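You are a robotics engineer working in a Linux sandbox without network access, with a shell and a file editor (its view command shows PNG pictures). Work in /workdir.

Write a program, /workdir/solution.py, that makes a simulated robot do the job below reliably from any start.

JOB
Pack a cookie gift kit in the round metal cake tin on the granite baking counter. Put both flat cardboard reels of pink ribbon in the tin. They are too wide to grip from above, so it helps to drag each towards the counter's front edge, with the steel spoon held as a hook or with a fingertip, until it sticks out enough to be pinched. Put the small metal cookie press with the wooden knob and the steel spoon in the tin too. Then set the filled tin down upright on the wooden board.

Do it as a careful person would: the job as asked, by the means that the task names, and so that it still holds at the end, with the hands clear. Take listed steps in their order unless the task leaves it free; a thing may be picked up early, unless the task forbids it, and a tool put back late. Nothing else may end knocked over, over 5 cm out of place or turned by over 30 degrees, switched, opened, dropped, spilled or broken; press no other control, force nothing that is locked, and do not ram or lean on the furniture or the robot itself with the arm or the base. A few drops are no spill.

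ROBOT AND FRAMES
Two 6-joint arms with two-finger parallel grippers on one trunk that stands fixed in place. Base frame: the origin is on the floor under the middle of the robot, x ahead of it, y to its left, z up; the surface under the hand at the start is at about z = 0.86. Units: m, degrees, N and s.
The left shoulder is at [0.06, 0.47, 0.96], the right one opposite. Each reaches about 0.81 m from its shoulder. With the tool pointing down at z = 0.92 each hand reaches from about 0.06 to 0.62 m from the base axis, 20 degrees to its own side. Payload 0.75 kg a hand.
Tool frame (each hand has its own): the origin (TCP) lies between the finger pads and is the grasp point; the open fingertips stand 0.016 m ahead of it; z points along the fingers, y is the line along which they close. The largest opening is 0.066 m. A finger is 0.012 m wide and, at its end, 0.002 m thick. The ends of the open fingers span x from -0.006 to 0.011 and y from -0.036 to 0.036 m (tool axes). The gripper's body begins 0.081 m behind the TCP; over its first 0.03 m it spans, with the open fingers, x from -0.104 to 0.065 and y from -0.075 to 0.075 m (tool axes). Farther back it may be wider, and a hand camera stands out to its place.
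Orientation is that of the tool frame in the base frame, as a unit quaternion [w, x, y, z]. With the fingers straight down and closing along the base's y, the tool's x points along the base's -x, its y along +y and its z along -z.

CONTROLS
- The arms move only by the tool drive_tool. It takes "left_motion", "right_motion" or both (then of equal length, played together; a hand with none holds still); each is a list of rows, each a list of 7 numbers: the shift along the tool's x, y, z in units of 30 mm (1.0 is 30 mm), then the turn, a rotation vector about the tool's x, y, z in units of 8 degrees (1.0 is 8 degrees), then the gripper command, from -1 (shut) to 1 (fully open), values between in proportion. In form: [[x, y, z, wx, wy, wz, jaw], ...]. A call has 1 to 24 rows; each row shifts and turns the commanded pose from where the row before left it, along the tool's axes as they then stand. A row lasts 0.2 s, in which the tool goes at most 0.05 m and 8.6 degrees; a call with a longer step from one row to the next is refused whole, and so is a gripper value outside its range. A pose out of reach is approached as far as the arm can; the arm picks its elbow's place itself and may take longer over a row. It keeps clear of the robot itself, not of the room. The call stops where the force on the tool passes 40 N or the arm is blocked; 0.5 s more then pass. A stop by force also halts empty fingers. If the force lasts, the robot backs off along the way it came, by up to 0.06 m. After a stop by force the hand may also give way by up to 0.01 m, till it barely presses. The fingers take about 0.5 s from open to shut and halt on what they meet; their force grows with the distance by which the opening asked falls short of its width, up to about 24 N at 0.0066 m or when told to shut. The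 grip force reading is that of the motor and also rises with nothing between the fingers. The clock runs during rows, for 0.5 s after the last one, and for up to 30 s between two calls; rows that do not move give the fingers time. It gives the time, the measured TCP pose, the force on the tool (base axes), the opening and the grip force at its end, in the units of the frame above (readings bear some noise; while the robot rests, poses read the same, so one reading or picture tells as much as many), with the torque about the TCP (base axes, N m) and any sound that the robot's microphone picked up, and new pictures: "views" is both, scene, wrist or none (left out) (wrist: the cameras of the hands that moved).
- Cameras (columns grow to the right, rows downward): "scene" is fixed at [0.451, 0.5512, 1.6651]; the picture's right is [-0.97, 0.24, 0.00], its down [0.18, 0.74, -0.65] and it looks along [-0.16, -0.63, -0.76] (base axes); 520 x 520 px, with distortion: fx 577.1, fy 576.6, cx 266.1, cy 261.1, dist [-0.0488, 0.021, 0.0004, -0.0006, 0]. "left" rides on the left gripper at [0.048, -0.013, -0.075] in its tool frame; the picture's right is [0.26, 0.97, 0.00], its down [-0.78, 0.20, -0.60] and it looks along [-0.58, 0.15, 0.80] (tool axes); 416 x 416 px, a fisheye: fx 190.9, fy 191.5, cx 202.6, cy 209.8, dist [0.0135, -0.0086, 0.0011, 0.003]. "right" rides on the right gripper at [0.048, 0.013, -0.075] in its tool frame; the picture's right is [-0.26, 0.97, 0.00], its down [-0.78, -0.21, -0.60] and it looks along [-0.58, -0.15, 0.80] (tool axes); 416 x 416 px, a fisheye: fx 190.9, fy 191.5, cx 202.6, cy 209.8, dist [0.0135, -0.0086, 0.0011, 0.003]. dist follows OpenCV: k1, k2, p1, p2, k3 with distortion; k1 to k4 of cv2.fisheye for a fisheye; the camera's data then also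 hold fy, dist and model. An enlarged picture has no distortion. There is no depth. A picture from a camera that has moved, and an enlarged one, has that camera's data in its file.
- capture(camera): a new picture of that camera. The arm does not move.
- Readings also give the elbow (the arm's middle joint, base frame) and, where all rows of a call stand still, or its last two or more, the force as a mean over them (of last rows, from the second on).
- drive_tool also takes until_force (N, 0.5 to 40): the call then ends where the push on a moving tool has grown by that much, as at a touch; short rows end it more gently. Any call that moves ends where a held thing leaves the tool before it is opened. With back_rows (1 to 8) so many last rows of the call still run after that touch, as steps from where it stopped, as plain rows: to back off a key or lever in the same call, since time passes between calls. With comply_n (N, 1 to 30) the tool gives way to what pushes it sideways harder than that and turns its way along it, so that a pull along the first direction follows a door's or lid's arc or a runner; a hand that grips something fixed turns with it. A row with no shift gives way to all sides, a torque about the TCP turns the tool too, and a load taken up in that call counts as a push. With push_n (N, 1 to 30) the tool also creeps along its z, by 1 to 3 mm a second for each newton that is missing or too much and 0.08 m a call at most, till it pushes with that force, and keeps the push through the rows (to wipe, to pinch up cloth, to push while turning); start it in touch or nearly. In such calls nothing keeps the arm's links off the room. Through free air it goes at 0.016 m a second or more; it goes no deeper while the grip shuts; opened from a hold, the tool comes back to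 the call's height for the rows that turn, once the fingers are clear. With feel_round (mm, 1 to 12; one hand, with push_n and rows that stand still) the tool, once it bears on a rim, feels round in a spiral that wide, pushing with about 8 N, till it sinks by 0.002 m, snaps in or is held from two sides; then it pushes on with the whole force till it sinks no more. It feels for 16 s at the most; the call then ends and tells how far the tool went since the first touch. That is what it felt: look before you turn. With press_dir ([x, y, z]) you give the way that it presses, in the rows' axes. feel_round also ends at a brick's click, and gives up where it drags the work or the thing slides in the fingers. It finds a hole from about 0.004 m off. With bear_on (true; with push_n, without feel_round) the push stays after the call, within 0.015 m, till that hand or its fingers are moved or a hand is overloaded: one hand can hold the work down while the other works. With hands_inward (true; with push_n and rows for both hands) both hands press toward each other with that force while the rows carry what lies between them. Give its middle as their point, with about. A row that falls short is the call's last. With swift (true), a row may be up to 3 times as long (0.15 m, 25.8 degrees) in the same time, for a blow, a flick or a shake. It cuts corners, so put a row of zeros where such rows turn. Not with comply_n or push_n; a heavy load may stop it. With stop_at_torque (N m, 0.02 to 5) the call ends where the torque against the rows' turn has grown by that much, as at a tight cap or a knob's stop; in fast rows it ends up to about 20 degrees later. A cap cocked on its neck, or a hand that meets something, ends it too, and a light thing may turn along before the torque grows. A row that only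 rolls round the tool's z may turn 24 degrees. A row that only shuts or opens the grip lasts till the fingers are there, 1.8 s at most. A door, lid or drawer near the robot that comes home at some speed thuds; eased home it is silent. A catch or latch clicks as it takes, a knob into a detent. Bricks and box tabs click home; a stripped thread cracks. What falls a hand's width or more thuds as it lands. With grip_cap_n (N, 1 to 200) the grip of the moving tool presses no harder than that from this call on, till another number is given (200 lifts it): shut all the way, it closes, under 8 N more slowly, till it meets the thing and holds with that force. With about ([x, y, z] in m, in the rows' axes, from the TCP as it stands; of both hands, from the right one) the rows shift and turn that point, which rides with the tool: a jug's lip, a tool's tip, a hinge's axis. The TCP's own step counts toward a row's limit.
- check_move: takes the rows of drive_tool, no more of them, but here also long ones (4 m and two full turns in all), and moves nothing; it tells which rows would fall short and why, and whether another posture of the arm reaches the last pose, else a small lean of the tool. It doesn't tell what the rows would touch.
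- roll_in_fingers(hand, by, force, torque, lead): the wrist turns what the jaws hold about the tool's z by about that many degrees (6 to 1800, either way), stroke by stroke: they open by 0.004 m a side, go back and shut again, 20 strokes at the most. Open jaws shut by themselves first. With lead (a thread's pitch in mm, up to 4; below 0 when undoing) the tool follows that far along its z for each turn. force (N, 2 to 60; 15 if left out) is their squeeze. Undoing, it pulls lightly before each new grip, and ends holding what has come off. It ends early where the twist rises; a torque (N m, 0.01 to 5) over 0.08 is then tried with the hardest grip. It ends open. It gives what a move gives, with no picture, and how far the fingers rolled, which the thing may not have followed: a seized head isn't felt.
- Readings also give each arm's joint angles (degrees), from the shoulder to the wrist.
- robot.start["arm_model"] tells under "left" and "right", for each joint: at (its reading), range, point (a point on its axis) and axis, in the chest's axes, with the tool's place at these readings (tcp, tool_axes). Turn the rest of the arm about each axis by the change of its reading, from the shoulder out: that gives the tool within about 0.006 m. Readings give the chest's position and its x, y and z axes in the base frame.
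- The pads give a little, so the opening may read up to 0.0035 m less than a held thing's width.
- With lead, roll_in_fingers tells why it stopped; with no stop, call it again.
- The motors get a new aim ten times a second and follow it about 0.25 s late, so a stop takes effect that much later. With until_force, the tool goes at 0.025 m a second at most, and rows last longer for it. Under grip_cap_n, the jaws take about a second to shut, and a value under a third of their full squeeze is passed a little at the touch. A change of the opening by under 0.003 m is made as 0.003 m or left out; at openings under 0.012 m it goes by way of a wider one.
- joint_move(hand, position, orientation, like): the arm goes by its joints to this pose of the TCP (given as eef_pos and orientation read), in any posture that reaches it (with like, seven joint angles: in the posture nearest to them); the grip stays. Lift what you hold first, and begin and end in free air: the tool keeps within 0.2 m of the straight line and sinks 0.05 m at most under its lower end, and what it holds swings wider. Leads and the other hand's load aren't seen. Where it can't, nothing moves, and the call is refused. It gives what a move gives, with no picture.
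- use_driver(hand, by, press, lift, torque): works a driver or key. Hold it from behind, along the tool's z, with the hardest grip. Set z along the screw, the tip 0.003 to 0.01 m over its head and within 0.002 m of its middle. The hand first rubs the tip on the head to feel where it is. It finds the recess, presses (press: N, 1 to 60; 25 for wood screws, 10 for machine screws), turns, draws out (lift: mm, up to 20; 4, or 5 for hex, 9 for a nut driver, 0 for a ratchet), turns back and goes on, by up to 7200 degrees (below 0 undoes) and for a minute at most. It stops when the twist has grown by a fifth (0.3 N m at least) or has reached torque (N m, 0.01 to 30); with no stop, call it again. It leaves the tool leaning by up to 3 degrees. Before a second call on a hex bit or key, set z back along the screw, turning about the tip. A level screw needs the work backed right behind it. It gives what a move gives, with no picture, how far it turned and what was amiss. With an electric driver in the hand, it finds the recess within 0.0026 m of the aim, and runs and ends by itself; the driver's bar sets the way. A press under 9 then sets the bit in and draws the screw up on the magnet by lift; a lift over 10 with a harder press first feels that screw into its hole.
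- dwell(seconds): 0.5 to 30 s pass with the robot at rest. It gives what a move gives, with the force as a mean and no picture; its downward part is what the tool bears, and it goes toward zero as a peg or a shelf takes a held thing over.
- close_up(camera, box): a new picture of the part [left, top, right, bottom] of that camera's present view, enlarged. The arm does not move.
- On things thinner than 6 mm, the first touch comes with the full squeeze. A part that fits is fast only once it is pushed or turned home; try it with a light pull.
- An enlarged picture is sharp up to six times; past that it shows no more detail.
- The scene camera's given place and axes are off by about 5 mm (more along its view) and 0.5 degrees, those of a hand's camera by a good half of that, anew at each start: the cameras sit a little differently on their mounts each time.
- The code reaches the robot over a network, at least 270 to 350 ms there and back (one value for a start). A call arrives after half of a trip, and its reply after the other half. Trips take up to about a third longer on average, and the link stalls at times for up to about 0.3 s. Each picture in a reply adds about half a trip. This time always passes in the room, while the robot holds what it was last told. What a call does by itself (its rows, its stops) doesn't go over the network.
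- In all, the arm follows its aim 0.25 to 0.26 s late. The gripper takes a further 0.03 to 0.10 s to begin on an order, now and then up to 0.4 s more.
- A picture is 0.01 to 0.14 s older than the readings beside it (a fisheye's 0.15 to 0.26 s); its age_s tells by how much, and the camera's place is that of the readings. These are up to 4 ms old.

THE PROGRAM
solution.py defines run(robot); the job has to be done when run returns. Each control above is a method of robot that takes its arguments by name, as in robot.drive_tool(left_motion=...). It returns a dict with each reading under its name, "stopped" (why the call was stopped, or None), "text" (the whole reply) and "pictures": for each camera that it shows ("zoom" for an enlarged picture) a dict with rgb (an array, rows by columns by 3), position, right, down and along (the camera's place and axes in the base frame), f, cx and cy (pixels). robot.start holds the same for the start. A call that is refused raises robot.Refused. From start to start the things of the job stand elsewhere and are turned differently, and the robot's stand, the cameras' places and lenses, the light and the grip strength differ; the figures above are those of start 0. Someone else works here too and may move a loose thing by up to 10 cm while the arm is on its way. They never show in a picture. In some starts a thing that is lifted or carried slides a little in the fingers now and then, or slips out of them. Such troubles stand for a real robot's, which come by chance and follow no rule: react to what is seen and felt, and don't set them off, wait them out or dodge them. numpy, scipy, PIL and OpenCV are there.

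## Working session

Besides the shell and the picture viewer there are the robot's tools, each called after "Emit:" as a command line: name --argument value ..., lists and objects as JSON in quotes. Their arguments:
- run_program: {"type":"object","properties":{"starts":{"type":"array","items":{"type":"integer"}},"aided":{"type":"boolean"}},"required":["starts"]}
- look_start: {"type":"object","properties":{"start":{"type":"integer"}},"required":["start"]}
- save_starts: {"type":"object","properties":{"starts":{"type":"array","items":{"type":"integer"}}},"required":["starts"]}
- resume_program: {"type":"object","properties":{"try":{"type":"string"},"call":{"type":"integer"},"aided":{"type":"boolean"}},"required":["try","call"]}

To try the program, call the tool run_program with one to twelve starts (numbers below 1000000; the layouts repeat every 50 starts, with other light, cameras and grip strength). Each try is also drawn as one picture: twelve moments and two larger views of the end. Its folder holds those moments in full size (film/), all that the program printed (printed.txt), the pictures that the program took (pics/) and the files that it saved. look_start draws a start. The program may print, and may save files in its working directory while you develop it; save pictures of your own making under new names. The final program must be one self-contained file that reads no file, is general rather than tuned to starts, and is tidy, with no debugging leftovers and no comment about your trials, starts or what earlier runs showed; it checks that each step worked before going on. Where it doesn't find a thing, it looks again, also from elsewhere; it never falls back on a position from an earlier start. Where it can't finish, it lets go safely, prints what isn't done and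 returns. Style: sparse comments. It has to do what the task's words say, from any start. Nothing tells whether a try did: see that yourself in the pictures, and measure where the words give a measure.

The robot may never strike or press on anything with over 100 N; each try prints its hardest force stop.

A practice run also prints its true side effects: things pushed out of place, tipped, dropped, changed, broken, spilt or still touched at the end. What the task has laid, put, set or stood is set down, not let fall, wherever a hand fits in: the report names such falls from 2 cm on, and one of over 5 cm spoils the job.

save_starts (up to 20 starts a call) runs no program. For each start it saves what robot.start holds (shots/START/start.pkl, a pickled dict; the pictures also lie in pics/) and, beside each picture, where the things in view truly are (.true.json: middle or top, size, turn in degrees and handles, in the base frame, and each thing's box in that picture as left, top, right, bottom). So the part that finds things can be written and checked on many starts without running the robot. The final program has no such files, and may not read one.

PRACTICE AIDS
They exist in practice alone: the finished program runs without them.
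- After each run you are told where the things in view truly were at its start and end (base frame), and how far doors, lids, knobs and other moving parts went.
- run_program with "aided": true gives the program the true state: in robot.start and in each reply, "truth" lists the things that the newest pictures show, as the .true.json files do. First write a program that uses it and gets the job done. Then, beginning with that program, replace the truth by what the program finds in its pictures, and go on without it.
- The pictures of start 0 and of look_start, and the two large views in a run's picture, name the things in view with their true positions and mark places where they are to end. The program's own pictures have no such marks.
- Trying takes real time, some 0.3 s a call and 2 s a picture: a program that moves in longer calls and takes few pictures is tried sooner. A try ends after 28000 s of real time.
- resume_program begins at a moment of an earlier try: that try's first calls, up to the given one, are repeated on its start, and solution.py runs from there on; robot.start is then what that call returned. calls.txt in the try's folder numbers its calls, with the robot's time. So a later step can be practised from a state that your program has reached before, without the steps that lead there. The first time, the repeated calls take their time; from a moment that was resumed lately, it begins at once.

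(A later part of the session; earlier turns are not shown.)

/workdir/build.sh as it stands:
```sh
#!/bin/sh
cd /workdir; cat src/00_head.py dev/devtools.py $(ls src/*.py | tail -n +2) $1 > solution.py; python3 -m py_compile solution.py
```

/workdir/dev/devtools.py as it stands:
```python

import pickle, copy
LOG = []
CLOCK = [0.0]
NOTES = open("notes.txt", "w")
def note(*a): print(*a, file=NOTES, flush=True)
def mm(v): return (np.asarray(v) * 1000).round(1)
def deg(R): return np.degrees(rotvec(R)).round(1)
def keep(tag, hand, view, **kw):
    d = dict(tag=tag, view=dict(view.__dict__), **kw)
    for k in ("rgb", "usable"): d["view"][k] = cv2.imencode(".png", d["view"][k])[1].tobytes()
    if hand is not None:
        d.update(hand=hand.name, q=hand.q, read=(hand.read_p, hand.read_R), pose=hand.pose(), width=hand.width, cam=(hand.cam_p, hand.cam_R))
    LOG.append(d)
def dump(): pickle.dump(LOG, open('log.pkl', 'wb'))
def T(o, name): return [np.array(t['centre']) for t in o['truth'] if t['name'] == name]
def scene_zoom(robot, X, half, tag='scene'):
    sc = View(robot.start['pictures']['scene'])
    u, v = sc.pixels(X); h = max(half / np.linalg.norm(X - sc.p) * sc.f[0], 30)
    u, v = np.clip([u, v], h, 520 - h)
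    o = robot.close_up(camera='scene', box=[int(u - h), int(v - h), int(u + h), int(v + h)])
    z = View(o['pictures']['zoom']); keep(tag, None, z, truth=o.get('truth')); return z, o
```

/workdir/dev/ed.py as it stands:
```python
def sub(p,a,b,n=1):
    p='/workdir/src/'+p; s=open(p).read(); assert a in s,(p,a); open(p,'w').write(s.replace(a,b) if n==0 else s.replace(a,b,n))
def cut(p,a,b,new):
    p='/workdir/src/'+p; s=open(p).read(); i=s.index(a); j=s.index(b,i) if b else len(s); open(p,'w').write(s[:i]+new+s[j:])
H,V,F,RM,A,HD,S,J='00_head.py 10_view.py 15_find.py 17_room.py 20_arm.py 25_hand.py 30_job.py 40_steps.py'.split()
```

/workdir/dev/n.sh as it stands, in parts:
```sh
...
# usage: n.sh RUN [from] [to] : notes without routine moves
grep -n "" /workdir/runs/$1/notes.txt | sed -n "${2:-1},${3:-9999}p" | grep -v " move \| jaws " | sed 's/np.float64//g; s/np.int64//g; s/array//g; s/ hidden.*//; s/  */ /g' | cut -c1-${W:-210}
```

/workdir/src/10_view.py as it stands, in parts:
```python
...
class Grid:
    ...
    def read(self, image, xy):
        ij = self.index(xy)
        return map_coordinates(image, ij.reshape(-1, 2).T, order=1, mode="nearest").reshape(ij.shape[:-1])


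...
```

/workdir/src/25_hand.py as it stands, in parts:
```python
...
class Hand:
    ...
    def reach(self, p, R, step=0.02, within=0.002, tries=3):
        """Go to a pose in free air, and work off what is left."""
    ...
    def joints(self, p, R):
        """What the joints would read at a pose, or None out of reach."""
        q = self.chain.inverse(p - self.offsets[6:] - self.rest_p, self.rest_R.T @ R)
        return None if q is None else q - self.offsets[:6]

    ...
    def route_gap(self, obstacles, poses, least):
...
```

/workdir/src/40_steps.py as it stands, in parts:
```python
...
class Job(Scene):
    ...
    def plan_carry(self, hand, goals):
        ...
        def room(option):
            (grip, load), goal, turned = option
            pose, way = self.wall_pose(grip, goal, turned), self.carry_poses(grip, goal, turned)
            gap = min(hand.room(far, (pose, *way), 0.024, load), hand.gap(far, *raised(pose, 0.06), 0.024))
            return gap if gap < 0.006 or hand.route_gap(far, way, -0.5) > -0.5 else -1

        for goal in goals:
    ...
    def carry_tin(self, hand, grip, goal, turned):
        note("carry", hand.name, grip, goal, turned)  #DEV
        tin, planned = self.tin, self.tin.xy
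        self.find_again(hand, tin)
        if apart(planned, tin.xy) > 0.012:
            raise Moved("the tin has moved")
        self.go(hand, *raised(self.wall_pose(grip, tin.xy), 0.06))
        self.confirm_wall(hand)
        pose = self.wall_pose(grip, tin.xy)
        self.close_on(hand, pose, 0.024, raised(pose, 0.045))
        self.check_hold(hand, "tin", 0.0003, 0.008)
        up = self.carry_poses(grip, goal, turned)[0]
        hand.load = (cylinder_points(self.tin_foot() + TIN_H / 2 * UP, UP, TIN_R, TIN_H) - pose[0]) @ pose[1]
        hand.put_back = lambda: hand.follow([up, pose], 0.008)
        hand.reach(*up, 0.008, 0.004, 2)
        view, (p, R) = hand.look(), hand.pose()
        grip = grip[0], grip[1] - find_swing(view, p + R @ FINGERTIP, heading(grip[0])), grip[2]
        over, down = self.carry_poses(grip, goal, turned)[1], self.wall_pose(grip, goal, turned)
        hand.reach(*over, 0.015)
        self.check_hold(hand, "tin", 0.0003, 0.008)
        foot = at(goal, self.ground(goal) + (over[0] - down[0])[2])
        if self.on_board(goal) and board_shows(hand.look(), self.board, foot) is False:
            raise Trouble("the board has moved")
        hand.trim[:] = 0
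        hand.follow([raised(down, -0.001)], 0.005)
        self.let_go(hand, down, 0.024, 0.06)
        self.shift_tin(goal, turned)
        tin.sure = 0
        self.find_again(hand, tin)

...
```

```bash
cd /workdir && python3 - <<'E'
exec(open('dev/ed.py').read())
sub(J,'''            return gap if gap < 0.006 or hand.route_gap(far, way, -0.5) > -0.5 else -1
''','''            if gap < 0.006 or hand.route_gap(far, way, -0.5) <= -0.5:
                return -1
            # With the elbow nearly straight, the tin's weight and the friction read as a hard push.
            return min(gap, 0.001 * (hand.joints(*way[0])[2] - 27))
''')
sub(J,'''        hand.reach(*up, 0.008, 0.004, 2)
''','''        note("bend", hand.q.round(0))  #DEV
        hand.reach(*up, 0.008, 0.004, 2)
''')
E
./build.sh
```

```text
(no output)
```

Emit:
run_program --starts '[90,66,67,68,69,70,71,72,73,74]' --aided true

```text
start 90: the program ran to its end; ended at 486 s after 236 calls; force stops 0; side effects: none; picture: runs/028_start90/film.png
truly, at the start (base frame, m): ribbon reel middle [0.378, -0.144, 0.871], turned 92.0 degrees; round cake tin middle [0.53, -0.18, 0.89], turned 90.0 degrees; ribbon reel middle [0.364, -0.269, 0.871], turned 144.0 degrees; star cookie press middle [0.443, -0.03, 0.88], turned 90.0 degrees; table spoon middle [0.323, 0.062, 0.863], turned -99.0 degrees; wooden spice board middle [0.5, 0.11, 0.866], turned -180.0 degrees; dish of apricot glaze middle [0.42, -0.42, 0.873], turned 90.0 degrees; pastry brush middle [0.42, -0.55, 0.866], turned 180.0 degrees; plain layer gateau middle [0.7, -0.38, 0.978], turned 90.0 degrees; icing turntable plate middle [0.7, -0.38, 0.946], turned to 0.0 degrees (shut 0.0, open 360.0); stand mixer bowl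 middle [0.54, 0.28, 0.954], turned -90.0 degrees; stand mixer whisk middle [0.54, 0.3, 0.947], turned to 0.0 degrees (shut 0.0, open 360.0); baking counter second drawer middle [0.458, -0.31, 0.716], slid to 0.0 (shut 0.0, open 0.38); stand mixer tilt head middle [0.598, 0.3, 1.15], turned to -0.0 degrees (shut 0.0, open 55.0); icing turntable middle [0.7, -0.38, 0.9], turned -90.0 degrees; kitchen scale tare button middle [0.654, -0.075, 0.879], slid to -0.0 (shut 0.0, open 0.002)
truly, at the end (base frame, m): ribbon reel middle [0.455, 0.063, 0.886], turned -151.0 degrees; round cake tin middle [0.471, 0.096, 0.902], turned 146.0 degrees; ribbon reel middle [0.51, 0.108, 0.886], turned -140.0 degrees; star cookie press middle [0.444, 0.143, 0.895], turned 164.0 degrees; table spoon middle [0.494, 0.081, 0.918], turned -166.0 degrees; wooden spice board middle [0.5, 0.11, 0.866], turned -180.0 degrees; dish of apricot glaze middle [0.42, -0.42, 0.873], turned 90.0 degrees
truly, parts that move: icing turntable plate turns from 0 (shut) to 360 (open) degrees: 0 at the start, 0 to 0 on the way, 0 at the end; stand mixer whisk turns from 0 (shut) to 360 (open) degrees: 0 at the start, 0 to 0 on the way, 0 at the end; baking counter second drawer slides from 0 (shut) to 380 (open) mm: 0 at the start, 0 to 0 on the way, 0 at the end; stand mixer tilt head turns from 0 (shut) to 55 (open) degrees: -0 at the start, -0 to -0 on the way, -0 at the end; kitchen scale tare button slides from 0 (shut) to 2 (open) mm: -0 at the start, -0 to -0 on the way, -0 at the end; baking counter first drawer slides from 0 (shut) to 380 (open) mm: 0 at the start, 0 to 0 on the way, 0 at the end; stand mixer speed dial turns from 0 (shut) to 120 (open) degrees: 0 at the start, 0 to 0 on the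 way, 0 at the end
the spoon in the tin: the right hand has lost its load
Done.

start 66: the program ran to its end; ended at 394 s after 181 calls; force stops 0; side effects: none; picture: runs/028_start66/film.png
truly, at the start (base frame, m): ribbon reel middle [0.33, -0.07, 0.871], turned 90.0 degrees; round cake tin middle [0.472, -0.07, 0.89], turned -178.0 degrees; ribbon reel middle [0.31, -0.249, 0.871], turned 131.0 degrees; star cookie press middle [0.326, 0.014, 0.88], turned -103.0 degrees; table spoon middle [0.246, 0.018, 0.863], turned 95.0 degrees; wooden spice board middle [0.411, 0.154, 0.866], turned -173.0 degrees; dish of apricot glaze middle [0.37, -0.37, 0.873], turned 90.0 degrees; stand mixer bowl middle [0.49, 0.33, 0.954], turned -90.0 degrees; stand mixer whisk middle [0.49, 0.35, 0.947], turned to 0.0 degrees (shut 0.0, open 360.0); stand mixer tilt head middle [0.548, 0.35, 1.15], turned to -0.0 degrees (shut 0.0, open 55.0); kitchen scale tare button middle [0.604, -0.025, 0.879], slid to -0.0 (shut 0.0, open 0.002); stand mixer speed dial middle [0.64, 0.294, 1.01], turned to 0.0 degrees (shut 0.0, open 120.0); stand mixer middle [0.538, 0.35, 0.977], turned -90.0 degrees; baking counter second drawer middle [0.408, -0.26, 0.716], slid to 0.0 (shut 0.0, open 0.38)
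truly, at the end (base frame, m): ribbon reel middle [0.38, 0.184, 0.886], turned 171.0 degrees; round cake tin middle [0.398, 0.143, 0.902], turned -117.0 degrees; ribbon reel middle [0.438, 0.138, 0.886], turned -141.0 degrees; star cookie press middle [0.361, 0.11, 0.895], turned -93.0 degrees; table spoon middle [0.399, 0.095, 0.923], turned 55.0 degrees; wooden spice board middle [0.411, 0.154, 0.866], turned -173.0 degrees; dish of apricot glaze middle [0.37, -0.37, 0.873], turned 90.0 degrees; pastry brush middle [0.37, -0.5, 0.866], turned 180.0 degrees; stand mixer whisk middle [0.49, 0.35, 0.947], turned to 0.0 degrees (shut 0.0, open 360.0); stand mixer bowl middle [0.49, 0.33, 0.954], turned -90.0 degrees; stand mixer tilt head middle [0.548, 0.35, 1.15], turned to -0.0 degrees (shut 0.0, open 55.0)
truly, parts that move: stand mixer whisk turns from 0 (shut) to 360 (open) degrees: 0 at the start, 0 to 0 on the way, 0 at the end; stand mixer tilt head turns from 0 (shut) to 55 (open) degrees: -0 at the start, -0 to -0 on the way, -0 at the end; kitchen scale tare button slides from 0 (shut) to 2 (open) mm: -0 at the start, -0 to -0 on the way, -0 at the end; stand mixer speed dial turns from 0 (shut) to 120 (open) degrees: 0 at the start, 0 to 0 on the way, 0 at the end; baking counter second drawer slides from 0 (shut) to 380 (open) mm: 0 at the start, 0 to 0 on the way, 0 at the end; baking counter first drawer slides from 0 (shut) to 380 (open) mm: 0 at the start, 0 to 0 on the way, 0 at the end; icing turntable plate turns from 0 (shut) to 360 (open) degrees: 0 at the start, 0 to 0 on the way, 0 at the end
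Done.

start 67: the program ran to its end; ended at 458 s after 205 calls; force stops 0; side effects: none; picture: runs/028_start67/film.png
truly, at the start (base frame, m): ribbon reel middle [0.365, -0.081, 0.871], turned -179.0 degrees; round cake tin middle [0.53, -0.18, 0.89], turned 90.0 degrees; ribbon reel middle [0.315, -0.328, 0.871], turned -170.0 degrees; star cookie press middle [0.457, -0.042, 0.88], turned 144.0 degrees; table spoon middle [0.292, 0.063, 0.863], turned 92.0 degrees; wooden spice board middle [0.5, 0.11, 0.866], turned -180.0 degrees; dish of apricot glaze middle [0.42, -0.42, 0.873], turned 90.0 degrees; stand mixer bowl middle [0.54, 0.281, 0.954], turned -90.0 degrees; stand mixer whisk middle [0.54, 0.3, 0.947], turned to 0.0 degrees (shut 0.0, open 360.0); stand mixer tilt head middle [0.597, 0.3, 1.15], turned to -0.0 degrees (shut 0.0, open 55.0); baking counter second drawer middle [0.458, -0.31, 0.716], slid to 0.0 (shut 0.0, open 0.38); pastry brush middle [0.42, -0.55, 0.866], turned -180.0 degrees
truly, at the end (base frame, m): ribbon reel middle [0.477, 0.138, 0.886], turned -121.0 degrees; round cake tin middle [0.481, 0.098, 0.902], turned 120.0 degrees; ribbon reel middle [0.516, 0.07, 0.886], turned -94.0 degrees; star cookie press middle [0.436, 0.076, 0.895], turned -65.0 degrees; table spoon middle [0.488, 0.079, 0.92], turned 113.0 degrees; wooden spice board middle [0.5, 0.11, 0.866], turned -180.0 degrees; dish of apricot glaze middle [0.42, -0.42, 0.873], turned 90.0 degrees
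truly, parts that move: stand mixer whisk turns from 0 (shut) to 360 (open) degrees: 0 at the start, 0 to 0 on the way, 0 at the end; stand mixer tilt head turns from 0 (shut) to 55 (open) degrees: -0 at the start, -0 to -0 on the way, -0 at the end; baking counter second drawer slides from 0 (shut) to 380 (open) mm: 0 at the start, 0 to 0 on the way, 0 at the end; baking counter first drawer slides from 0 (shut) to 380 (open) mm: 0 at the start, 0 to 0 on the way, 0 at the end; stand mixer speed dial turns from 0 (shut) to 120 (open) degrees: 0 at the start, 0 to 0 on the way, 0 at the end; icing turntable plate turns from 0 (shut) to 360 (open) degrees: 0 at the start, 0 to 0 on the way, 0 at the end; kitchen scale tare button slides from 0 (shut) to 2 (open) mm: -0 at the start, -0 to -0 on the way, -0 at the end
Done.

start 68: the program ran to its end; ended at 437 s after 214 calls; force stops 0; side effects: none; picture: runs/028_start68/film.png
truly, at the start (base frame, m): ribbon reel middle [0.324, -0.033, 0.871], turned -116.0 degrees; round cake tin middle [0.515, -0.163, 0.89], turned 4.0 degrees; ribbon reel middle [0.338, -0.152, 0.871], turned -71.0 degrees; star cookie press middle [0.461, 0.005, 0.88], turned 90.0 degrees; table spoon middle [0.35, 0.07, 0.863], turned 180.0 degrees; wooden spice board middle [0.5, 0.16, 0.866], turned -180.0 degrees; dish of apricot glaze middle [0.42, -0.37, 0.873], turned 90.0 degrees; stand mixer bowl middle [0.54, 0.33, 0.954], turned -90.0 degrees; stand mixer whisk middle [0.54, 0.35, 0.947], turned to 0.0 degrees (shut 0.0, open 360.0); stand mixer tilt head middle [0.598, 0.35, 1.15], turned to -0.0 degrees (shut 0.0, open 55.0)
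truly, at the end (base frame, m): ribbon reel middle [0.471, 0.185, 0.886], turned -31.0 degrees; round cake tin middle [0.479, 0.146, 0.902], turned 31.0 degrees; ribbon reel middle [0.521, 0.135, 0.886], turned -17.0 degrees; star cookie press middle [0.444, 0.123, 0.895], turned -120.0 degrees; table spoon middle [0.492, 0.121, 0.921], turned 118.0 degrees; wooden spice board middle [0.5, 0.16, 0.866], turned -180.0 degrees; dish of apricot glaze middle [0.42, -0.37, 0.873], turned 90.0 degrees
truly, parts that move: stand mixer whisk turns from 0 (shut) to 360 (open) degrees: 0 at the start, 0 to 0 on the way, 0 at the end; stand mixer tilt head turns from 0 (shut) to 55 (open) degrees: -0 at the start, -0 to -0 on the way, -0 at the end; baking counter first drawer slides from 0 (shut) to 380 (open) mm: 0 at the start, 0 to 0 on the way, 0 at the end; stand mixer speed dial turns from 0 (shut) to 120 (open) degrees: 0 at the start, 0 to 0 on the way, 0 at the end; kitchen scale tare button slides from 0 (shut) to 2 (open) mm: -0 at the start, -0 to -0 on the way, -0 at the end; icing turntable plate turns from 0 (shut) to 360 (open) degrees: 0 at the start, 0 to 0 on the way, 0 at the end; baking counter second drawer slides from 0 (shut) to 380 (open) mm: 0 at the start, 0 to 0 on the way, 0 at the end; tart shell iron lid turns from 0 (shut) to 100 (open) degrees: -0 at the start, -0 to -0 on the way, -0 at the end
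the reel has moved
Done.

start 69: the program ran to its end; ended at 468 s after 220 calls; force stops 0; side effects: none; picture: runs/028_start69/film.png
truly, at the start (base frame, m): ribbon reel middle [0.288, -0.076, 0.871], turned -154.0 degrees; round cake tin middle [0.48, -0.18, 0.89], turned 90.0 degrees; ribbon reel middle [0.328, -0.298, 0.871], turned -98.0 degrees; star cookie press middle [0.393, -0.03, 0.88], turned 90.0 degrees; table spoon middle [0.25, 0.11, 0.863], turned -79.0 degrees; wooden spice board middle [0.45, 0.11, 0.866], turned -180.0 degrees; dish of apricot glaze middle [0.37, -0.42, 0.873], turned 90.0 degrees; stand mixer bowl middle [0.49, 0.28, 0.954], turned -90.0 degrees; stand mixer whisk middle [0.49, 0.3, 0.947], turned to 0.0 degrees (shut 0.0, open 360.0); stand mixer tilt head middle [0.548, 0.3, 1.15], turned to -0.0 degrees (shut 0.0, open 55.0); stand mixer speed dial middle [0.64, 0.244, 1.01], turned to 0.0 degrees (shut 0.0, open 120.0); plain layer gateau middle [0.65, -0.38, 0.978], turned 90.0 degrees; baking counter second drawer middle [0.408, -0.31, 0.716], slid to 0.0 (shut 0.0, open 0.38); stand mixer middle [0.538, 0.3, 0.977], turned -90.0 degrees; pastry brush middle [0.37, -0.55, 0.866], turned 180.0 degrees; icing turntable plate middle [0.65, -0.38, 0.946], turned to 0.0 degrees (shut 0.0, open 360.0)
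truly, at the end (base frame, m): ribbon reel middle [0.392, 0.085, 0.886], turned -48.0 degrees; round cake tin middle [0.431, 0.102, 0.902], turned 179.0 degrees; ribbon reel middle [0.467, 0.08, 0.886], turned 1.0 degrees; star cookie press middle [0.429, 0.15, 0.895], turned -152.0 degrees; table spoon middle [0.46, 0.099, 0.921], turned -162.0 degrees; wooden spice board middle [0.45, 0.11, 0.866], turned 180.0 degrees; dish of apricot glaze middle [0.37, -0.42, 0.873], turned 90.0 degrees; pastry brush middle [0.37, -0.55, 0.866], turned 180.0 degrees; stand mixer whisk middle [0.49, 0.3, 0.947], turned to 0.0 degrees (shut 0.0, open 360.0); stand mixer bowl middle [0.49, 0.28, 0.954], turned -90.0 degrees
truly, parts that move: stand mixer whisk turns from 0 (shut) to 360 (open) degrees: 0 at the start, 0 to 0 on the way, 0 at the end; stand mixer tilt head turns from 0 (shut) to 55 (open) degrees: -0 at the start, -0 to -0 on the way, -0 at the end; stand mixer speed dial turns from 0 (shut) to 120 (open) degrees: 0 at the start, 0 to 0 on the way, 0 at the end; baking counter second drawer slides from 0 (shut) to 380 (open) mm: 0 at the start, 0 to 0 on the way, 0 at the end; icing turntable plate turns from 0 (shut) to 360 (open) degrees: 0 at the start, 0 to 0 on the way, 0 at the end; kitchen scale tare button slides from 0 (shut) to 2 (open) mm: -0 at the start, -0 to -0 on the way, -0 at the end; baking counter first drawer slides from 0 (shut) to 380 (open) mm: 0 at the start, 0 to 0 on the way, 0 at the end
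the spoon in the tin: the spoon is not in the fingers
Done.

start 70: the program ran to its end; ended at 427 s after 205 calls; force stops 0; side effects: none; picture: runs/028_start70/film.png
truly, at the start (base frame, m): ribbon reel middle [0.284, -0.137, 0.871], turned -38.0 degrees; round cake tin middle [0.48, -0.18, 0.89], turned 90.0 degrees; ribbon reel middle [0.256, -0.243, 0.871], turned -104.0 degrees; star cookie press middle [0.423, -0.031, 0.88], turned 176.0 degrees; table spoon middle [0.247, 0.023, 0.863], turned -82.0 degrees; wooden spice board middle [0.45, 0.11, 0.866], turned -180.0 degrees; dish of apricot glaze middle [0.37, -0.42, 0.873], turned 90.0 degrees; stand mixer bowl middle [0.49, 0.28, 0.954], turned -90.0 degrees; stand mixer whisk middle [0.49, 0.3, 0.947], turned to 0.0 degrees (shut 0.0, open 360.0); stand mixer tilt head middle [0.548, 0.3, 1.15], turned to -0.0 degrees (shut 0.0, open 55.0); plain layer gateau middle [0.65, -0.38, 0.978], turned 90.0 degrees; icing turntable plate middle [0.65, -0.38, 0.946], turned to 0.0 degrees (shut 0.0, open 360.0); pastry brush middle [0.37, -0.55, 0.866], turned 180.0 degrees; kitchen scale tare button middle [0.604, -0.075, 0.879], slid to -0.0 (shut 0.0, open 0.002); baking counter second drawer middle [0.408, -0.31, 0.716], slid to 0.0 (shut 0.0, open 0.38); icing turntable middle [0.65, -0.38, 0.9], turned -90.0 degrees
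truly, at the end (base frame, m): ribbon reel middle [0.406, 0.13, 0.886], turned 57.0 degrees; round cake tin middle [0.432, 0.096, 0.902], turned 153.0 degrees; ribbon reel middle [0.474, 0.107, 0.886], turned 1.0 degrees; star cookie press middle [0.408, 0.049, 0.895], turned -4.0 degrees; table spoon middle [0.461, 0.101, 0.92], turned 153.0 degrees; wooden spice board middle [0.45, 0.11, 0.866], turned 180.0 degrees; dish of apricot glaze middle [0.37, -0.42, 0.873], turned 90.0 degrees; stand mixer whisk middle [0.49, 0.3, 0.947], turned to 0.0 degrees (shut 0.0, open 360.0); stand mixer bowl middle [0.49, 0.28, 0.954], turned -90.0 degrees
truly, parts that move: stand mixer whisk turns from 0 (shut) to 360 (open) degrees: 0 at the start, 0 to 0 on the way, 0 at the end; stand mixer tilt head turns from 0 (shut) to 55 (open) degrees: -0 at the start, -0 to -0 on the way, -0 at the end; icing turntable plate turns from 0 (shut) to 360 (open) degrees: 0 at the start, 0 to 0 on the way, 0 at the end; kitchen scale tare button slides from 0 (shut) to 2 (open) mm: -0 at the start, -0 to -0 on the way, -0 at the end; baking counter second drawer slides from 0 (shut) to 380 (open) mm: 0 at the start, 0 to 0 on the way, 0 at the end; stand mixer speed dial turns from 0 (shut) to 120 (open) degrees: 0 at the start, 0 to 0 on the way, 0 at the end; baking counter first drawer slides from 0 (shut) to 380 (open) mm: 0 at the start, 0 to 0 on the way, 0 at the end
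Done.

start 71: the program ran to its end; ended at 450 s after 222 calls; force stops 0; side effects: none; picture: runs/028_start71/film.png
truly, at the start (base frame, m): ribbon reel middle [0.267, -0.087, 0.871], turned -21.0 degrees; round cake tin middle [0.466, -0.218, 0.89], turned 171.0 degrees; ribbon reel middle [0.312, -0.266, 0.871], turned -10.0 degrees; star cookie press middle [0.393, -0.03, 0.88], turned 90.0 degrees; table spoon middle [0.248, 0.114, 0.863], turned 87.0 degrees; wooden spice board middle [0.45, 0.11, 0.866], turned -180.0 degrees; stand mixer bowl middle [0.49, 0.28, 0.954], turned -90.0 degrees; dish of apricot glaze middle [0.37, -0.42, 0.873], turned 90.0 degrees; stand mixer tilt head middle [0.548, 0.3, 1.15], turned to -0.0 degrees (shut 0.0, open 55.0); stand mixer speed dial middle [0.64, 0.244, 1.01], turned to 0.0 degrees (shut 0.0, open 120.0); kitchen scale tare button middle [0.604, -0.075, 0.879], slid to -0.0 (shut 0.0, open 0.002); stand mixer middle [0.538, 0.3, 0.977], turned -90.0 degrees; pastry brush middle [0.37, -0.55, 0.866], turned 180.0 degrees; baking counter first drawer middle [0.408, 0.23, 0.716], slid to 0.0 (shut 0.0, open 0.38); plain layer gateau middle [0.65, -0.38, 0.978], turned 90.0 degrees
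truly, at the end (base frame, m): ribbon reel middle [0.47, 0.111, 0.886], turned 60.0 degrees; round cake tin middle [0.429, 0.097, 0.902], turned -133.0 degrees; ribbon reel middle [0.402, 0.131, 0.886], turned 99.0 degrees; star cookie press middle [0.424, 0.058, 0.895], turned 126.0 degrees; table spoon middle [0.46, 0.082, 0.922], turned 145.0 degrees; wooden spice board middle [0.45, 0.11, 0.866], turned 180.0 degrees; dish of apricot glaze middle [0.37, -0.42, 0.873], turned 90.0 degrees; stand mixer whisk middle [0.49, 0.3, 0.947], turned to 0.0 degrees (shut 0.0, open 360.0); stand mixer bowl middle [0.49, 0.28, 0.954], turned -90.0 degrees
truly, parts that move: stand mixer tilt head turns from 0 (shut) to 55 (open) degrees: -0 at the start, -0 to -0 on the way, -0 at the end; stand mixer speed dial turns from 0 (shut) to 120 (open) degrees: 0 at the start, 0 to 0 on the way, 0 at the end; kitchen scale tare button slides from 0 (shut) to 2 (open) mm: -0 at the start, -0 to -0 on the way, -0 at the end; baking counter first drawer slides from 0 (shut) to 380 (open) mm: 0 at the start, 0 to 0 on the way, 0 at the end; stand mixer whisk turns from 0 (shut) to 360 (open) degrees: 0 at the start, 0 to 0 on the way, 0 at the end; icing turntable plate turns from 0 (shut) to 360 (open) degrees: 0 at the start, 0 to 0 on the way, 0 at the end; baking counter second drawer slides from 0 (shut) to 380 (open) mm: 0 at the start, 0 to 0 on the way, 0 at the end
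Done.

start 72: the program ran to its end; ended at 457 s after 228 calls; force stops 3, the hardest at 40 N; side effects: none; picture: runs/028_start72/film.png
truly, at the start (base frame, m): ribbon reel middle [0.285, -0.049, 0.871], turned 113.0 degrees; round cake tin middle [0.48, -0.08, 0.89], turned 90.0 degrees; ribbon reel middle [0.338, -0.166, 0.871], turned 96.0 degrees; star cookie press middle [0.412, 0.083, 0.88], turned -81.0 degrees; table spoon middle [0.259, 0.21, 0.863], turned -71.0 degrees; wooden spice board middle [0.45, 0.21, 0.866], turned -180.0 degrees; dish of apricot glaze middle [0.37, -0.32, 0.873], turned 90.0 degrees; stand mixer bowl middle [0.49, 0.381, 0.954], turned -90.0 degrees; stand mixer whisk middle [0.49, 0.4, 0.947], turned to 0.0 degrees (shut 0.0, open 360.0); kitchen scale tare button middle [0.604, 0.025, 0.879], slid to -0.0 (shut 0.0, open 0.002); stand mixer tilt head middle [0.547, 0.4, 1.15], turned to -0.0 degrees (shut 0.0, open 55.0); baking counter second drawer middle [0.408, -0.21, 0.716], slid to 0.0 (shut 0.0, open 0.38); pastry brush middle [0.37, -0.45, 0.866], turned -180.0 degrees; plain layer gateau middle [0.65, -0.28, 0.978], turned 90.0 degrees
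truly, at the end (base frame, m): ribbon reel middle [0.465, 0.208, 0.886], turned -159.0 degrees; round cake tin middle [0.427, 0.195, 0.902], turned 146.0 degrees; ribbon reel middle [0.395, 0.229, 0.886], turned -160.0 degrees; star cookie press middle [0.408, 0.155, 0.895], turned 86.0 degrees; table spoon middle [0.398, 0.167, 0.922], turned 88.0 degrees; wooden spice board middle [0.45, 0.21, 0.866], turned -180.0 degrees; dish of apricot glaze middle [0.37, -0.32, 0.873], turned 90.0 degrees; pastry brush middle [0.37, -0.45, 0.866], turned -180.0 degrees
truly, parts that move: stand mixer whisk turns from 0 (shut) to 360 (open) degrees: 0 at the start, 0 to 0 on the way, 0 at the end; kitchen scale tare button slides from 0 (shut) to 2 (open) mm: -0 at the start, -0 to -0 on the way, -0 at the end; stand mixer tilt head turns from 0 (shut) to 55 (open) degrees: -0 at the start, -0 to -0 on the way, -0 at the end; baking counter second drawer slides from 0 (shut) to 380 (open) mm: 0 at the start, 0 to 0 on the way, 0 at the end; stand mixer speed dial turns from 0 (shut) to 120 (open) degrees: 0 at the start, 0 to 0 on the way, 0 at the end; baking counter first drawer slides from 0 (shut) to 380 (open) mm: 0 at the start, 0 to 0 on the way, 0 at the end; icing turntable plate turns from 0 (shut) to 360 (open) degrees: 0 at the start, 0 to 0 on the way, 0 at the end; tart shell iron lid turns from 0 (shut) to 100 (open) degrees: -0 at the start, -0 to -0 on the way, -0 at the end
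Done.

start 73: the program ran to its end; ended at 559 s after 260 calls; force stops 0; side effects: none; picture: runs/028_start73/film.png
truly, at the start (base frame, m): ribbon reel middle [0.287, -0.018, 0.871], turned -20.0 degrees; round cake tin middle [0.48, -0.13, 0.89], turned 90.0 degrees; ribbon reel middle [0.333, -0.145, 0.871], turned 83.0 degrees; star cookie press middle [0.393, 0.02, 0.88], turned 90.0 degrees; table spoon middle [0.3, 0.07, 0.863], turned 180.0 degrees; wooden spice board middle [0.45, 0.16, 0.866], turned -180.0 degrees; dish of apricot glaze middle [0.37, -0.37, 0.873], turned 90.0 degrees; stand mixer bowl middle [0.49, 0.33, 0.954], turned -90.0 degrees; stand mixer whisk middle [0.49, 0.35, 0.947], turned to 0.0 degrees (shut 0.0, open 360.0); stand mixer tilt head middle [0.548, 0.35, 1.15], turned to -0.0 degrees (shut 0.0, open 55.0); plain layer gateau middle [0.65, -0.33, 0.978], turned 90.0 degrees; pastry brush middle [0.37, -0.5, 0.866], turned 180.0 degrees; baking counter second drawer middle [0.408, -0.26, 0.716], slid to 0.0 (shut 0.0, open 0.38); icing turntable plate middle [0.65, -0.33, 0.946], turned to 0.0 degrees (shut 0.0, open 360.0); stand mixer speed dial middle [0.64, 0.294, 1.01], turned to 0.0 degrees (shut 0.0, open 120.0); icing turntable middle [0.65, -0.33, 0.9], turned -90.0 degrees
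truly, at the end (base frame, m): ribbon reel middle [0.456, 0.171, 0.886], turned 104.0 degrees; round cake tin middle [0.429, 0.141, 0.902], turned 178.0 degrees; ribbon reel middle [0.39, 0.144, 0.886], turned -133.0 degrees; star cookie press middle [0.436, 0.095, 0.895], turned -58.0 degrees; table spoon middle [0.411, 0.144, 0.918], turned 4.0 degrees; wooden spice board middle [0.45, 0.16, 0.866], turned 180.0 degrees; dish of apricot glaze middle [0.37, -0.37, 0.873], turned 90.0 degrees; pastry brush middle [0.37, -0.5, 0.866], turned 180.0 degrees; stand mixer bowl middle [0.49, 0.33, 0.954], turned -90.0 degrees; stand mixer whisk middle [0.49, 0.35, 0.947], turned to 0.0 degrees (shut 0.0, open 360.0)
truly, parts that move: stand mixer whisk turns from 0 (shut) to 360 (open) degrees: 0 at the start, 0 to 0 on the way, 0 at the end; stand mixer tilt head turns from 0 (shut) to 55 (open) degrees: -0 at the start, -0 to -0 on the way, -0 at the end; baking counter second drawer slides from 0 (shut) to 380 (open) mm: 0 at the start, 0 to 0 on the way, 0 at the end; icing turntable plate turns from 0 (shut) to 360 (open) degrees: 0 at the start, 0 to 0 on the way, 0 at the end; stand mixer speed dial turns from 0 (shut) to 120 (open) degrees: 0 at the start, 0 to 0 on the way, 0 at the end; kitchen scale tare button slides from 0 (shut) to 2 (open) mm: -0 at the start, -0 to -0 on the way, -0 at the end; baking counter first drawer slides from 0 (shut) to 380 (open) mm: 0 at the start, 0 to 0 on the way, 0 at the end; tart shell iron lid turns from 0 (shut) to 100 (open) degrees: -0 at the start, -0 to -0 on the way, -0 at the end
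both reels in the tin: the reel is not to be seen
the spoon in the tin: the right hand has lost its load
Done.

start 74: the program ran to its end; ended at 442 s after 206 calls; force stops 0; side effects: none; picture: runs/028_start74/film.png
truly, at the start (base frame, m): ribbon reel middle [0.29, -0.077, 0.871], turned 115.0 degrees; round cake tin middle [0.468, -0.163, 0.89], turned -174.0 degrees; ribbon reel middle [0.3, -0.229, 0.871], turned -71.0 degrees; star cookie press middle [0.393, 0.02, 0.88], turned 90.0 degrees; table spoon middle [0.3, 0.07, 0.863], turned 180.0 degrees; wooden spice board middle [0.45, 0.16, 0.866], turned -180.0 degrees; dish of apricot glaze middle [0.37, -0.37, 0.873], turned 90.0 degrees; stand mixer bowl middle [0.49, 0.33, 0.954], turned -90.0 degrees; stand mixer whisk middle [0.49, 0.35, 0.947], turned to 0.0 degrees (shut 0.0, open 360.0); stand mixer tilt head middle [0.548, 0.35, 1.15], turned to -0.0 degrees (shut 0.0, open 55.0); kitchen scale tare button middle [0.604, -0.025, 0.879], slid to -0.0 (shut 0.0, open 0.002); pastry brush middle [0.37, -0.5, 0.866], turned 180.0 degrees; stand mixer speed dial middle [0.64, 0.294, 1.01], turned to 0.0 degrees (shut 0.0, open 120.0); plain layer gateau middle [0.65, -0.33, 0.978], turned 90.0 degrees; stand mixer middle [0.538, 0.35, 0.977], turned -90.0 degrees; icing turntable plate middle [0.65, -0.33, 0.946], turned to 0.0 degrees (shut 0.0, open 360.0)
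truly, at the end (base frame, m): ribbon reel middle [0.465, 0.165, 0.886], turned -123.0 degrees; round cake tin middle [0.43, 0.146, 0.902], turned -86.0 degrees; ribbon reel middle [0.39, 0.167, 0.886], turned 66.0 degrees; star cookie press middle [0.423, 0.096, 0.895], turned -81.0 degrees; table spoon middle [0.405, 0.175, 0.922], turned -19.0 degrees; wooden spice board middle [0.45, 0.16, 0.866], turned -180.0 degrees; dish of apricot glaze middle [0.37, -0.37, 0.873], turned 90.0 degrees; pastry brush middle [0.37, -0.5, 0.866], turned 180.0 degrees; stand mixer bowl middle [0.49, 0.33, 0.954], turned -90.0 degrees; stand mixer whisk middle [0.49, 0.35, 0.947], turned to 0.0 degrees (shut 0.0, open 360.0)
truly, parts that move: stand mixer whisk turns from 0 (shut) to 360 (open) degrees: 0 at the start, 0 to 0 on the way, 0 at the end; stand mixer tilt head turns from 0 (shut) to 55 (open) degrees: -0 at the start, -0 to -0 on the way, -0 at the end; kitchen scale tare button slides from 0 (shut) to 2 (open) mm: -0 at the start, -0 to -0 on the way, -0 at the end; stand mixer speed dial turns from 0 (shut) to 120 (open) degrees: 0 at the start, 0 to 0 on the way, 0 at the end; icing turntable plate turns from 0 (shut) to 360 (open) degrees: 0 at the start, 0 to 0 on the way, 0 at the end; baking counter first drawer slides from 0 (shut) to 380 (open) mm: 0 at the start, 0 to 0 on the way, 0 at the end; baking counter second drawer slides from 0 (shut) to 380 (open) mm: 0 at the start, 0 to 0 on the way, 0 at the end; tart shell iron lid turns from 0 (shut) to 100 (open) degrees: -0 at the start, -0 to -0 on the way, -0 at the end
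Done.
```

```bash
cd /workdir && for s in 90 69 73; do echo "== $s"; grep -n "" runs/028_start$s/notes.txt | grep -B14 -A3 "TROUBLE" | grep -v "  seen" | sed 's/np.float64//g; s/array//g; s/ hidden.*//; s/  */ /g' | cut -c1-200; done; echo == 72;  grep -n "" runs/028_start72/notes.txt | grep -B3 -A2 "STOPPED\|bend\|^[0-9]*:carry" | grep -v "  seen" | sed 's/np.float64//g; s/array//g; s/ hidden.*//; s/  */ /g' | cut -c1-220
```

```text
== 90
214:spoon down right (0, -12, 180) 14.0 17.0 [-0.63 0.75 -0.23]
215:spoon right (0, -12, 180) 22
216:right move [0.3257 0.052 0.9545] err [-0.7 -1.6 1.5] [-0.2 -0.4 -0.2] F [-11.2 -19.3 -5. ] w 0.066 0.1
217:right look 33 186 pos [0.3237 0.0495 0.9533] surprise [-1.2 -1.2 -2.7] [-0.2 0.1 0.1]
219:right jaws 0.026 w 0.026 0.1 pos [0.3237 0.0498 0.9534] F [-11. -19. -4.1]
220:right move [0.3272 0.0638 0.8929] err [-0. 0.5 1.9] [ 0. -0. 0.3] F [2.9 5.9 6.2] w 0.026 0.0
221:right move [0.3278 0.0673 0.8773] err [ 0.8 -0.5 1.6] [-0.1 0. -0.2] F [2.3 2.6 8.2] w 0.026 0.1
222:right jaws 0 w 0.0068 32.7 pos [0.3319 0.0665 0.879 ] F [7.1 8.5 9. ]
223:right move [0.3278 0.0673 0.9013] err [ 0.7 -0.8 -8.3] [-0.5 0.3 -0.4] F [-1.7 -2.6 -9.9] w 0.0066 33.0
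224:right look 34 157 pos [0.3287 0.0666 0.8929] surprise [ 0.2 -0.1 -1. ] [-0.2 -0.1 -0. ]
225:spoon down right (0, -12, 180) 14.0 17.0 [-0.63 0.75 -0.23]
226:right STOPPED stopped in row 7 (right hand): the held thing left the tool; the commanded pose is now the measured one [-11.8 -16. -4.9] 0.0 [('stopped', 'stopped in row 7 (right hand): the held th
227:right move [ 0.5297 -0.2176 0.9977] err [-139.1 197.1 -76. ] [-1. 21.8 89.3] F [-11.8 -16. -4.9] w 0.0 25.4
228:TROUBLE the right hand has lost its load
229:right jaws 0.018 w 0.018 0.0 pos [ 0.3907 -0.0204 0.9219] F [-4.1 -5.6 -0.9]
230:right move [ 0.3906 -0.0205 0.97 ] err [ 0.5 -0.2 -3.6] [-0.1 0.2 0. ] F [-1.9 -1.7 -8.5] w 0.018 0.0
231:right jaws 0.066 w 0.0658 0.0 pos [ 0.3909 -0.0199 0.9704] F [-2.4 -3.1 -9.2]
== 69
211:right move [0.2731 0.1113 0.876 ] err [ 1.7 -2.1 5.8] [-0. -0.3 -0.2] F [ 1.2 -1.5 14.4] w 0.0262 1.0
212:right jaws 0 w 0.0061 20.6 pos [0.2718 0.1116 0.8819] F [ 1.6 3.7 12.4]
213:right move [0.2731 0.1113 0.9 ] err [-0.3 0.5 -5.4] [-0.2 -0.4 -0. ] F [-0.6 -0.7 -6.7] w 0.0063 0.7
214:right STOPPED stopped in row 1 (right hand): the held thing left the tool; the commanded pose is now the measured one [2.2 6.6 2.4] 0.0 [('stopped', 'stopped in row 1 (right hand): the held thing 
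215:right look 32 140 pos [0.2721 0.1127 0.8927] surprise [-1.1 0.6 -2.7] [ 0. -0.9 0.1]
216:spoon down right (0.018, -12, 0) 13.1 14.7 [-0.33 0.92 -0.21]
217:right move [ 0.4905 -0.1644 0.9898] err [-0.4 1.1 -0.8] [ 1.1 0.3 -0.2] F [-17.2 -15.8 -5.5] w 0.0 15.1
218:right look 33 146 pos [ 0.4935 -0.1704 0.9942] surprise [ 3. -7. 5.] [ 1.8 0.5 -0.7]
220:right move [ 0.4893 -0.1657 0.9798] err [-0.9 -0.2 1.9] [-0.1 0.4 -0.3] F [1.1 0. 5.8] w 0.0 15.7
221:right move [ 0.4893 -0.1657 0.9798] err [ 0.1 -0.3 -1.8] [-0.4 0.1 0.1] F [16.1 16.2 3. ] w 0.0 15.0
222:right move [ 0.4893 -0.1657 0.9268] err [-2.2 0.9 0.9] [ 0.1 0.2 -0. ] F [2.2 1.6 5. ] w 0.0 15.0
223:right move [ 0.4893 -0.1657 0.9268] err [-0.5 1.5 -0.8] [ 0.1 -0.1 0. ] F [-15.8 -15.3 -1.5] w 0.0 15.1
224:right move [ 0.4893 -0.1657 0.9158] err [-0.9 0.6 0.1] [ 0.1 -0.1 -0. ] F [0.8 1.1 6.1] w 0.0 16.1
225:TROUBLE the spoon is not in the fingers
226:right jaws 0.018 w 0.0181 0.0 pos [ 0.4879 -0.1652 0.9141] F [-1.1 0.4 2.5]
227:right move [ 0.4884 -0.1652 0.97 ] err [-0.3 0.3 -4.5] [-0.4 0.4 -0.1] F [ 2. 1.4 -6.7] w 0.0181 0.1
228:right jaws 0.066 w 0.0659 0.0 pos [ 0.4886 -0.1641 0.9687] F [-0.2 -0.3 -6.8]
== 73
94:right look 16 139 pos [ 0.3438 -0.1285 0.9471] surprise [-0.2 0.2 -0.6] [-0.1 -0. -0. ]
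97:right move [ 0.3587 -0.1422 1.0145] err [ 0.9 -1.3 -5.2] [-0.3 -0.4 -0.1] F [ 0.4 0.6 -8.8] w 0.0657 0.0
98:right look 17 144 pos [ 0.3593 -0.1431 1.0103] surprise [-0.8 0.5 -0.4] [-0.1 -0.2 0.1]
102:right move [ 0.3139 -0.1422 1.0938] err [-0.8 -0.6 2.8] [ 0.2 0.1 -0.1] F [-0.6 -0.2 -8.3] w 0.0657 0.1
103:right look 18 139 pos [ 0.3127 -0.142 1.097 ] surprise [ 0.2 1.1 -0.6] [ 0. -0.1 0.1]
108:TROUBLE the reel is not to be seen
109:right jaws 0.066 w 0.0657 0.1 pos [ 0.3127 -0.1419 1.0981] F [ 2.5 1.7 -6. ]
110:left jaws 0.066 w 0.066 0.0 pos [0.0984 0.2759 1.1237] F [-1.3 0. -0.4]
111:right move [ 0.1 -0.27 1.12] err [ 1.8 -1.5 5.2] [ 1.1 -1.1 0.1] F [3.4 9.5 6.6] w 0.0657 0.0
--
259:right move [0.2475 0.0827 0.9503] err [ 1.1 -0.1 -0.1] [ 0.5 0.3 -0.2] F [ -5.8 -28. -5.9] w 0.066 0.1
260:right look 41 159 pos [0.2492 0.0817 0.9501] surprise [ 0.3 -1.3 -0. ] [ 0. 0.1 -0. ]
261:right jaws 0.026 w 0.0261 0.1 pos [0.2497 0.0816 0.9507] F [ -6.5 -27.2 -5.8]
262:right move [0.2708 0.0847 0.8917] err [ 1.3 -0.3 0.9] [-0.4 -0.1 0.3] F [0.7 3.8 5. ] w 0.0261 0.0
263:right move [0.2772 0.0846 0.877 ] err [-1.4 -0.1 0.8] [-0.3 -0.1 0.1] F [-0.1 4.4 9.8] w 0.0255 0.0
264:right jaws 0 w 0.0057 32.8 pos [0.2766 0.0853 0.8775] F [0.6 8.3 8.4]
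265:right move [0.2772 0.0846 0.901 ] err [-1.8 0.1 -8.8] [-0.5 0.1 0. ] F [-0.4 -1.4 -8.4] w 0.0057 33.1
266:right look 42 191 pos [0.2755 0.084 0.8934] surprise [-0.3 -0.7 0.4] [-0.1 0.1 0.1]
267:spoon down right (0.018, -22, 180) 13.4 13.9 [ 0.49 -0.84 -0.23]
268:right STOPPED stopped in row 6 (right hand): the held thing left the tool; the commanded pose is now the measured one [4.2 8.7 3.2] 0.0 [('stopped', 'stopped in row 6 (right hand): the held thing 
269:right move [ 0.4678 -0.0994 0.9926] err [-142.5 133.9 -75.7] [-22.6 6.4 -87.2] F [4.2 8.7 3.2] w 0.0 26.0
270:TROUBLE the right hand has lost its load
271:right jaws 0.018 w 0.0177 0.0 pos [0.325 0.0345 0.9167] F [1.5 4.9 1.2]
272:right move [0.3253 0.0345 0.97 ] err [ 1.8 0.1 -4.2] [-0.3 -0.1 -0.3] F [ 0.2 -2.3 -8.9] w 0.0177 0.0
273:right jaws 0.066 w 0.0657 0.1 pos [0.3273 0.035 0.9657] F [ 6.9 12.4 6.4]
== 72
226:right move [0.4205 0.0871 0.9246] err [-0.1 0.4 -2.8] [-0.2 0.3 -0.1] F [-5.3 -8.2 -9.1] w 0.019 33.2
227:right look 35 206 pos [0.4205 0.0872 0.9231] surprise [-0.1 -0.4 0.2] [ 0. -0. -0.1]
228:press down right 26 8.6 ((([ 0.44485179, -0.07875719]), (0.008579999999999977)), 150.08732660066642) 9.6
229:right STOPPED stopped in row 2 (right hand): the force on the tool passed its limit at 40 N (the readings are from after the stop); the commanded pose is now the measured one [-17.6 -31.1 -7. ] 0.019 [('stopped', 'st
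230:right move [ 0.4452 -0.0789 0.9756] err [-30.7 157.3 -42.1] [ -0.3 0.2 -110.4] F [-17.6 -31.1 -7. ] w 0.019 33.5
231:right STOPPED None [-10.4 -8.9 -1.6] 0.019 [('stopped', None), ('time', 297.8), ('right hand out of reach, approached as far as the arm can', 'row 13 (row 13: the arm is stretched; short by 0.007 m and 0.0 degrees)')
232:right move [ 0.4452 -0.0789 0.9756] err [ 0.3 -3.4 2.4] [-2.7 -1.2 -0. ] F [-10.4 -8.9 -1.6] w 0.019 32.6
233:right look 36 127 pos [ 0.4466 -0.0792 0.9781] surprise [ 0.2 2.7 -2.3] [-0. -0. -0.7]
--
237:right move [ 0.4452 -0.0789 0.9656] err [ 1. 0.5 -5.2] [-0.6 0.7 -0. ] F [30. 23.2 3.4] w 0.019 32.8
238:right move [ 0.4452 -0.0789 0.9656] err [-0.5 -0.4 -1.7] [-0.3 0.3 -0.1] F [18.2 14. -1. ] w 0.019 33.1
239:right STOPPED stopped in row 3 (right hand): the force on the tool passed its limit at 40 N (the readings are from after the stop); the commanded pose is now the measured one [-20.8 -15.7 -7.1] 0.019 [('stopped', 'st
240:right move [ 0.4452 -0.0789 0.9256] err [-1.1 -1.6 31. ] [-0.5 0.4 -0.1] F [-20.8 -15.7 -7.1] w 0.019 33.0
241:right STOPPED stopped in row 3 (right hand): the force on the tool passed its limit at 40 N (the readings are from after the stop); the commanded pose is now the measured one [-17.6 -13.4 -6. ] 0.019 [('stopped', 'st
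242:right move [ 0.4452 -0.0789 0.9256] err [-0. -0.3 -2.7] [-0.2 0.3 -0.3] F [-17.6 -13.4 -6. ] w 0.019 32.6
243:right move [ 0.4452 -0.0789 0.9256] err [ 0.7 -0.2 1.4] [-0.1 0. -0.1] F [-20.8 -15.9 -6.1] w 0.019 33.3
--
254:===== the spoon in the tin
255:carry right (-137.01810485619083, 90, 0) [0.35 0. ] 0
256:right move [ 0.4413 -0.0907 1.0303] err [ 0.1 -0.2 0.3] [-0.5 0.1 0. ] F [18.9 17.9 7.5] w 0.0659 0.1
257:right look 38 110 pos [ 0.4416 -0.0908 1.0303] surprise [ 0.1 0.1 -0.4] [-0.1 -0. -0.1]
--
268:right move [ 0.4266 -0.1326 0.947 ] err [0. 0.6 1.5] [0.5 0. 0. ] F [3.5 1.9 6.3] w 0.0239 0.0
269:right move [ 0.4266 -0.1326 0.902 ] err [-0.2 1.1 0.8] [-0.1 -0. -0.1] F [3.5 2.8 6.4] w 0.0239 0.1
270:right jaws 0 w 0.0013 32.6 pos [ 0.4248 -0.1288 0.9022] F [4.1 5.1 7.7]
271:bend [44. 31. 76. -2. 75. 85.]
272:right move [ 0.4252 -0.134 0.9259] err [ -2.1 -1.1 -10. ] [-0.9 1.1 -0.4] F [17.9 17.2 -2. ] w 0.0008 32.9
273:right move [ 0.4252 -0.134 0.9259] err [-0.3 -1.8 -1.6] [-0.3 -0.1 0.1] F [10.2 10.5 -7. ] w 0.0008 32.9
--
325:left look 46 133 pos [0.4493 0.1713 1.0209] surprise [-1.2 -4. 1.2] [-0.7 -0.3 -0.2]
327:goals [[0.439, 0.205], [0.431, 0.205], [0.439, 0.215]] [(0.0), (0.0), (-5.0), (-5.0), (-5.0), (-5.0)]
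328:carry left (121.34203344761184, 90, 0) [0.439 0.205] 60
329:left move [0.3544 0.0393 1.0184] err [0. 0.7 0.9] [ 0.3 -0.5 -0.1] F [-8.4 15.1 -4.8] w 0.0659 0.1
330:left look 47 103 pos [0.3552 0.0424 1.0185] surprise [ 1.1 3. -0.6] [0.7 0.3 0.2]
--
339:left move [0.3014 0.0675 0.947 ] err [-1.1 1. -0.4] [-0.3 0.1 -0.3] F [ 0.9 -0.1 5.5] w 0.0238 0.1
340:left move [0.3014 0.0675 0.902 ] err [ 0.2 -0.8 2.1] [ 0.2 -0. 0.1] F [ 2.6 -3.6 6.6] w 0.0238 0.2
341:left jaws 0 w 0.0013 33.2 pos [0.3018 0.0663 0.9037] F [ 0.6 -2.2 6.9]
342:bend [ 61. 26. 83. -1. 71. -89.]
343:left move [0.3003 0.0691 0.9379] err [-0.4 -0.1 -5.6] [ 1.2 0.4 -0. ] F [ 11.3 -18.6 -3.8] w 0.0008 33.2
344:left move [0.3003 0.0691 0.9379] err [-0.8 -1.1 0.2] [-0. -0. -0.] F [ 10.7 -20.6 -2.8] w 0.0009 33.1
```

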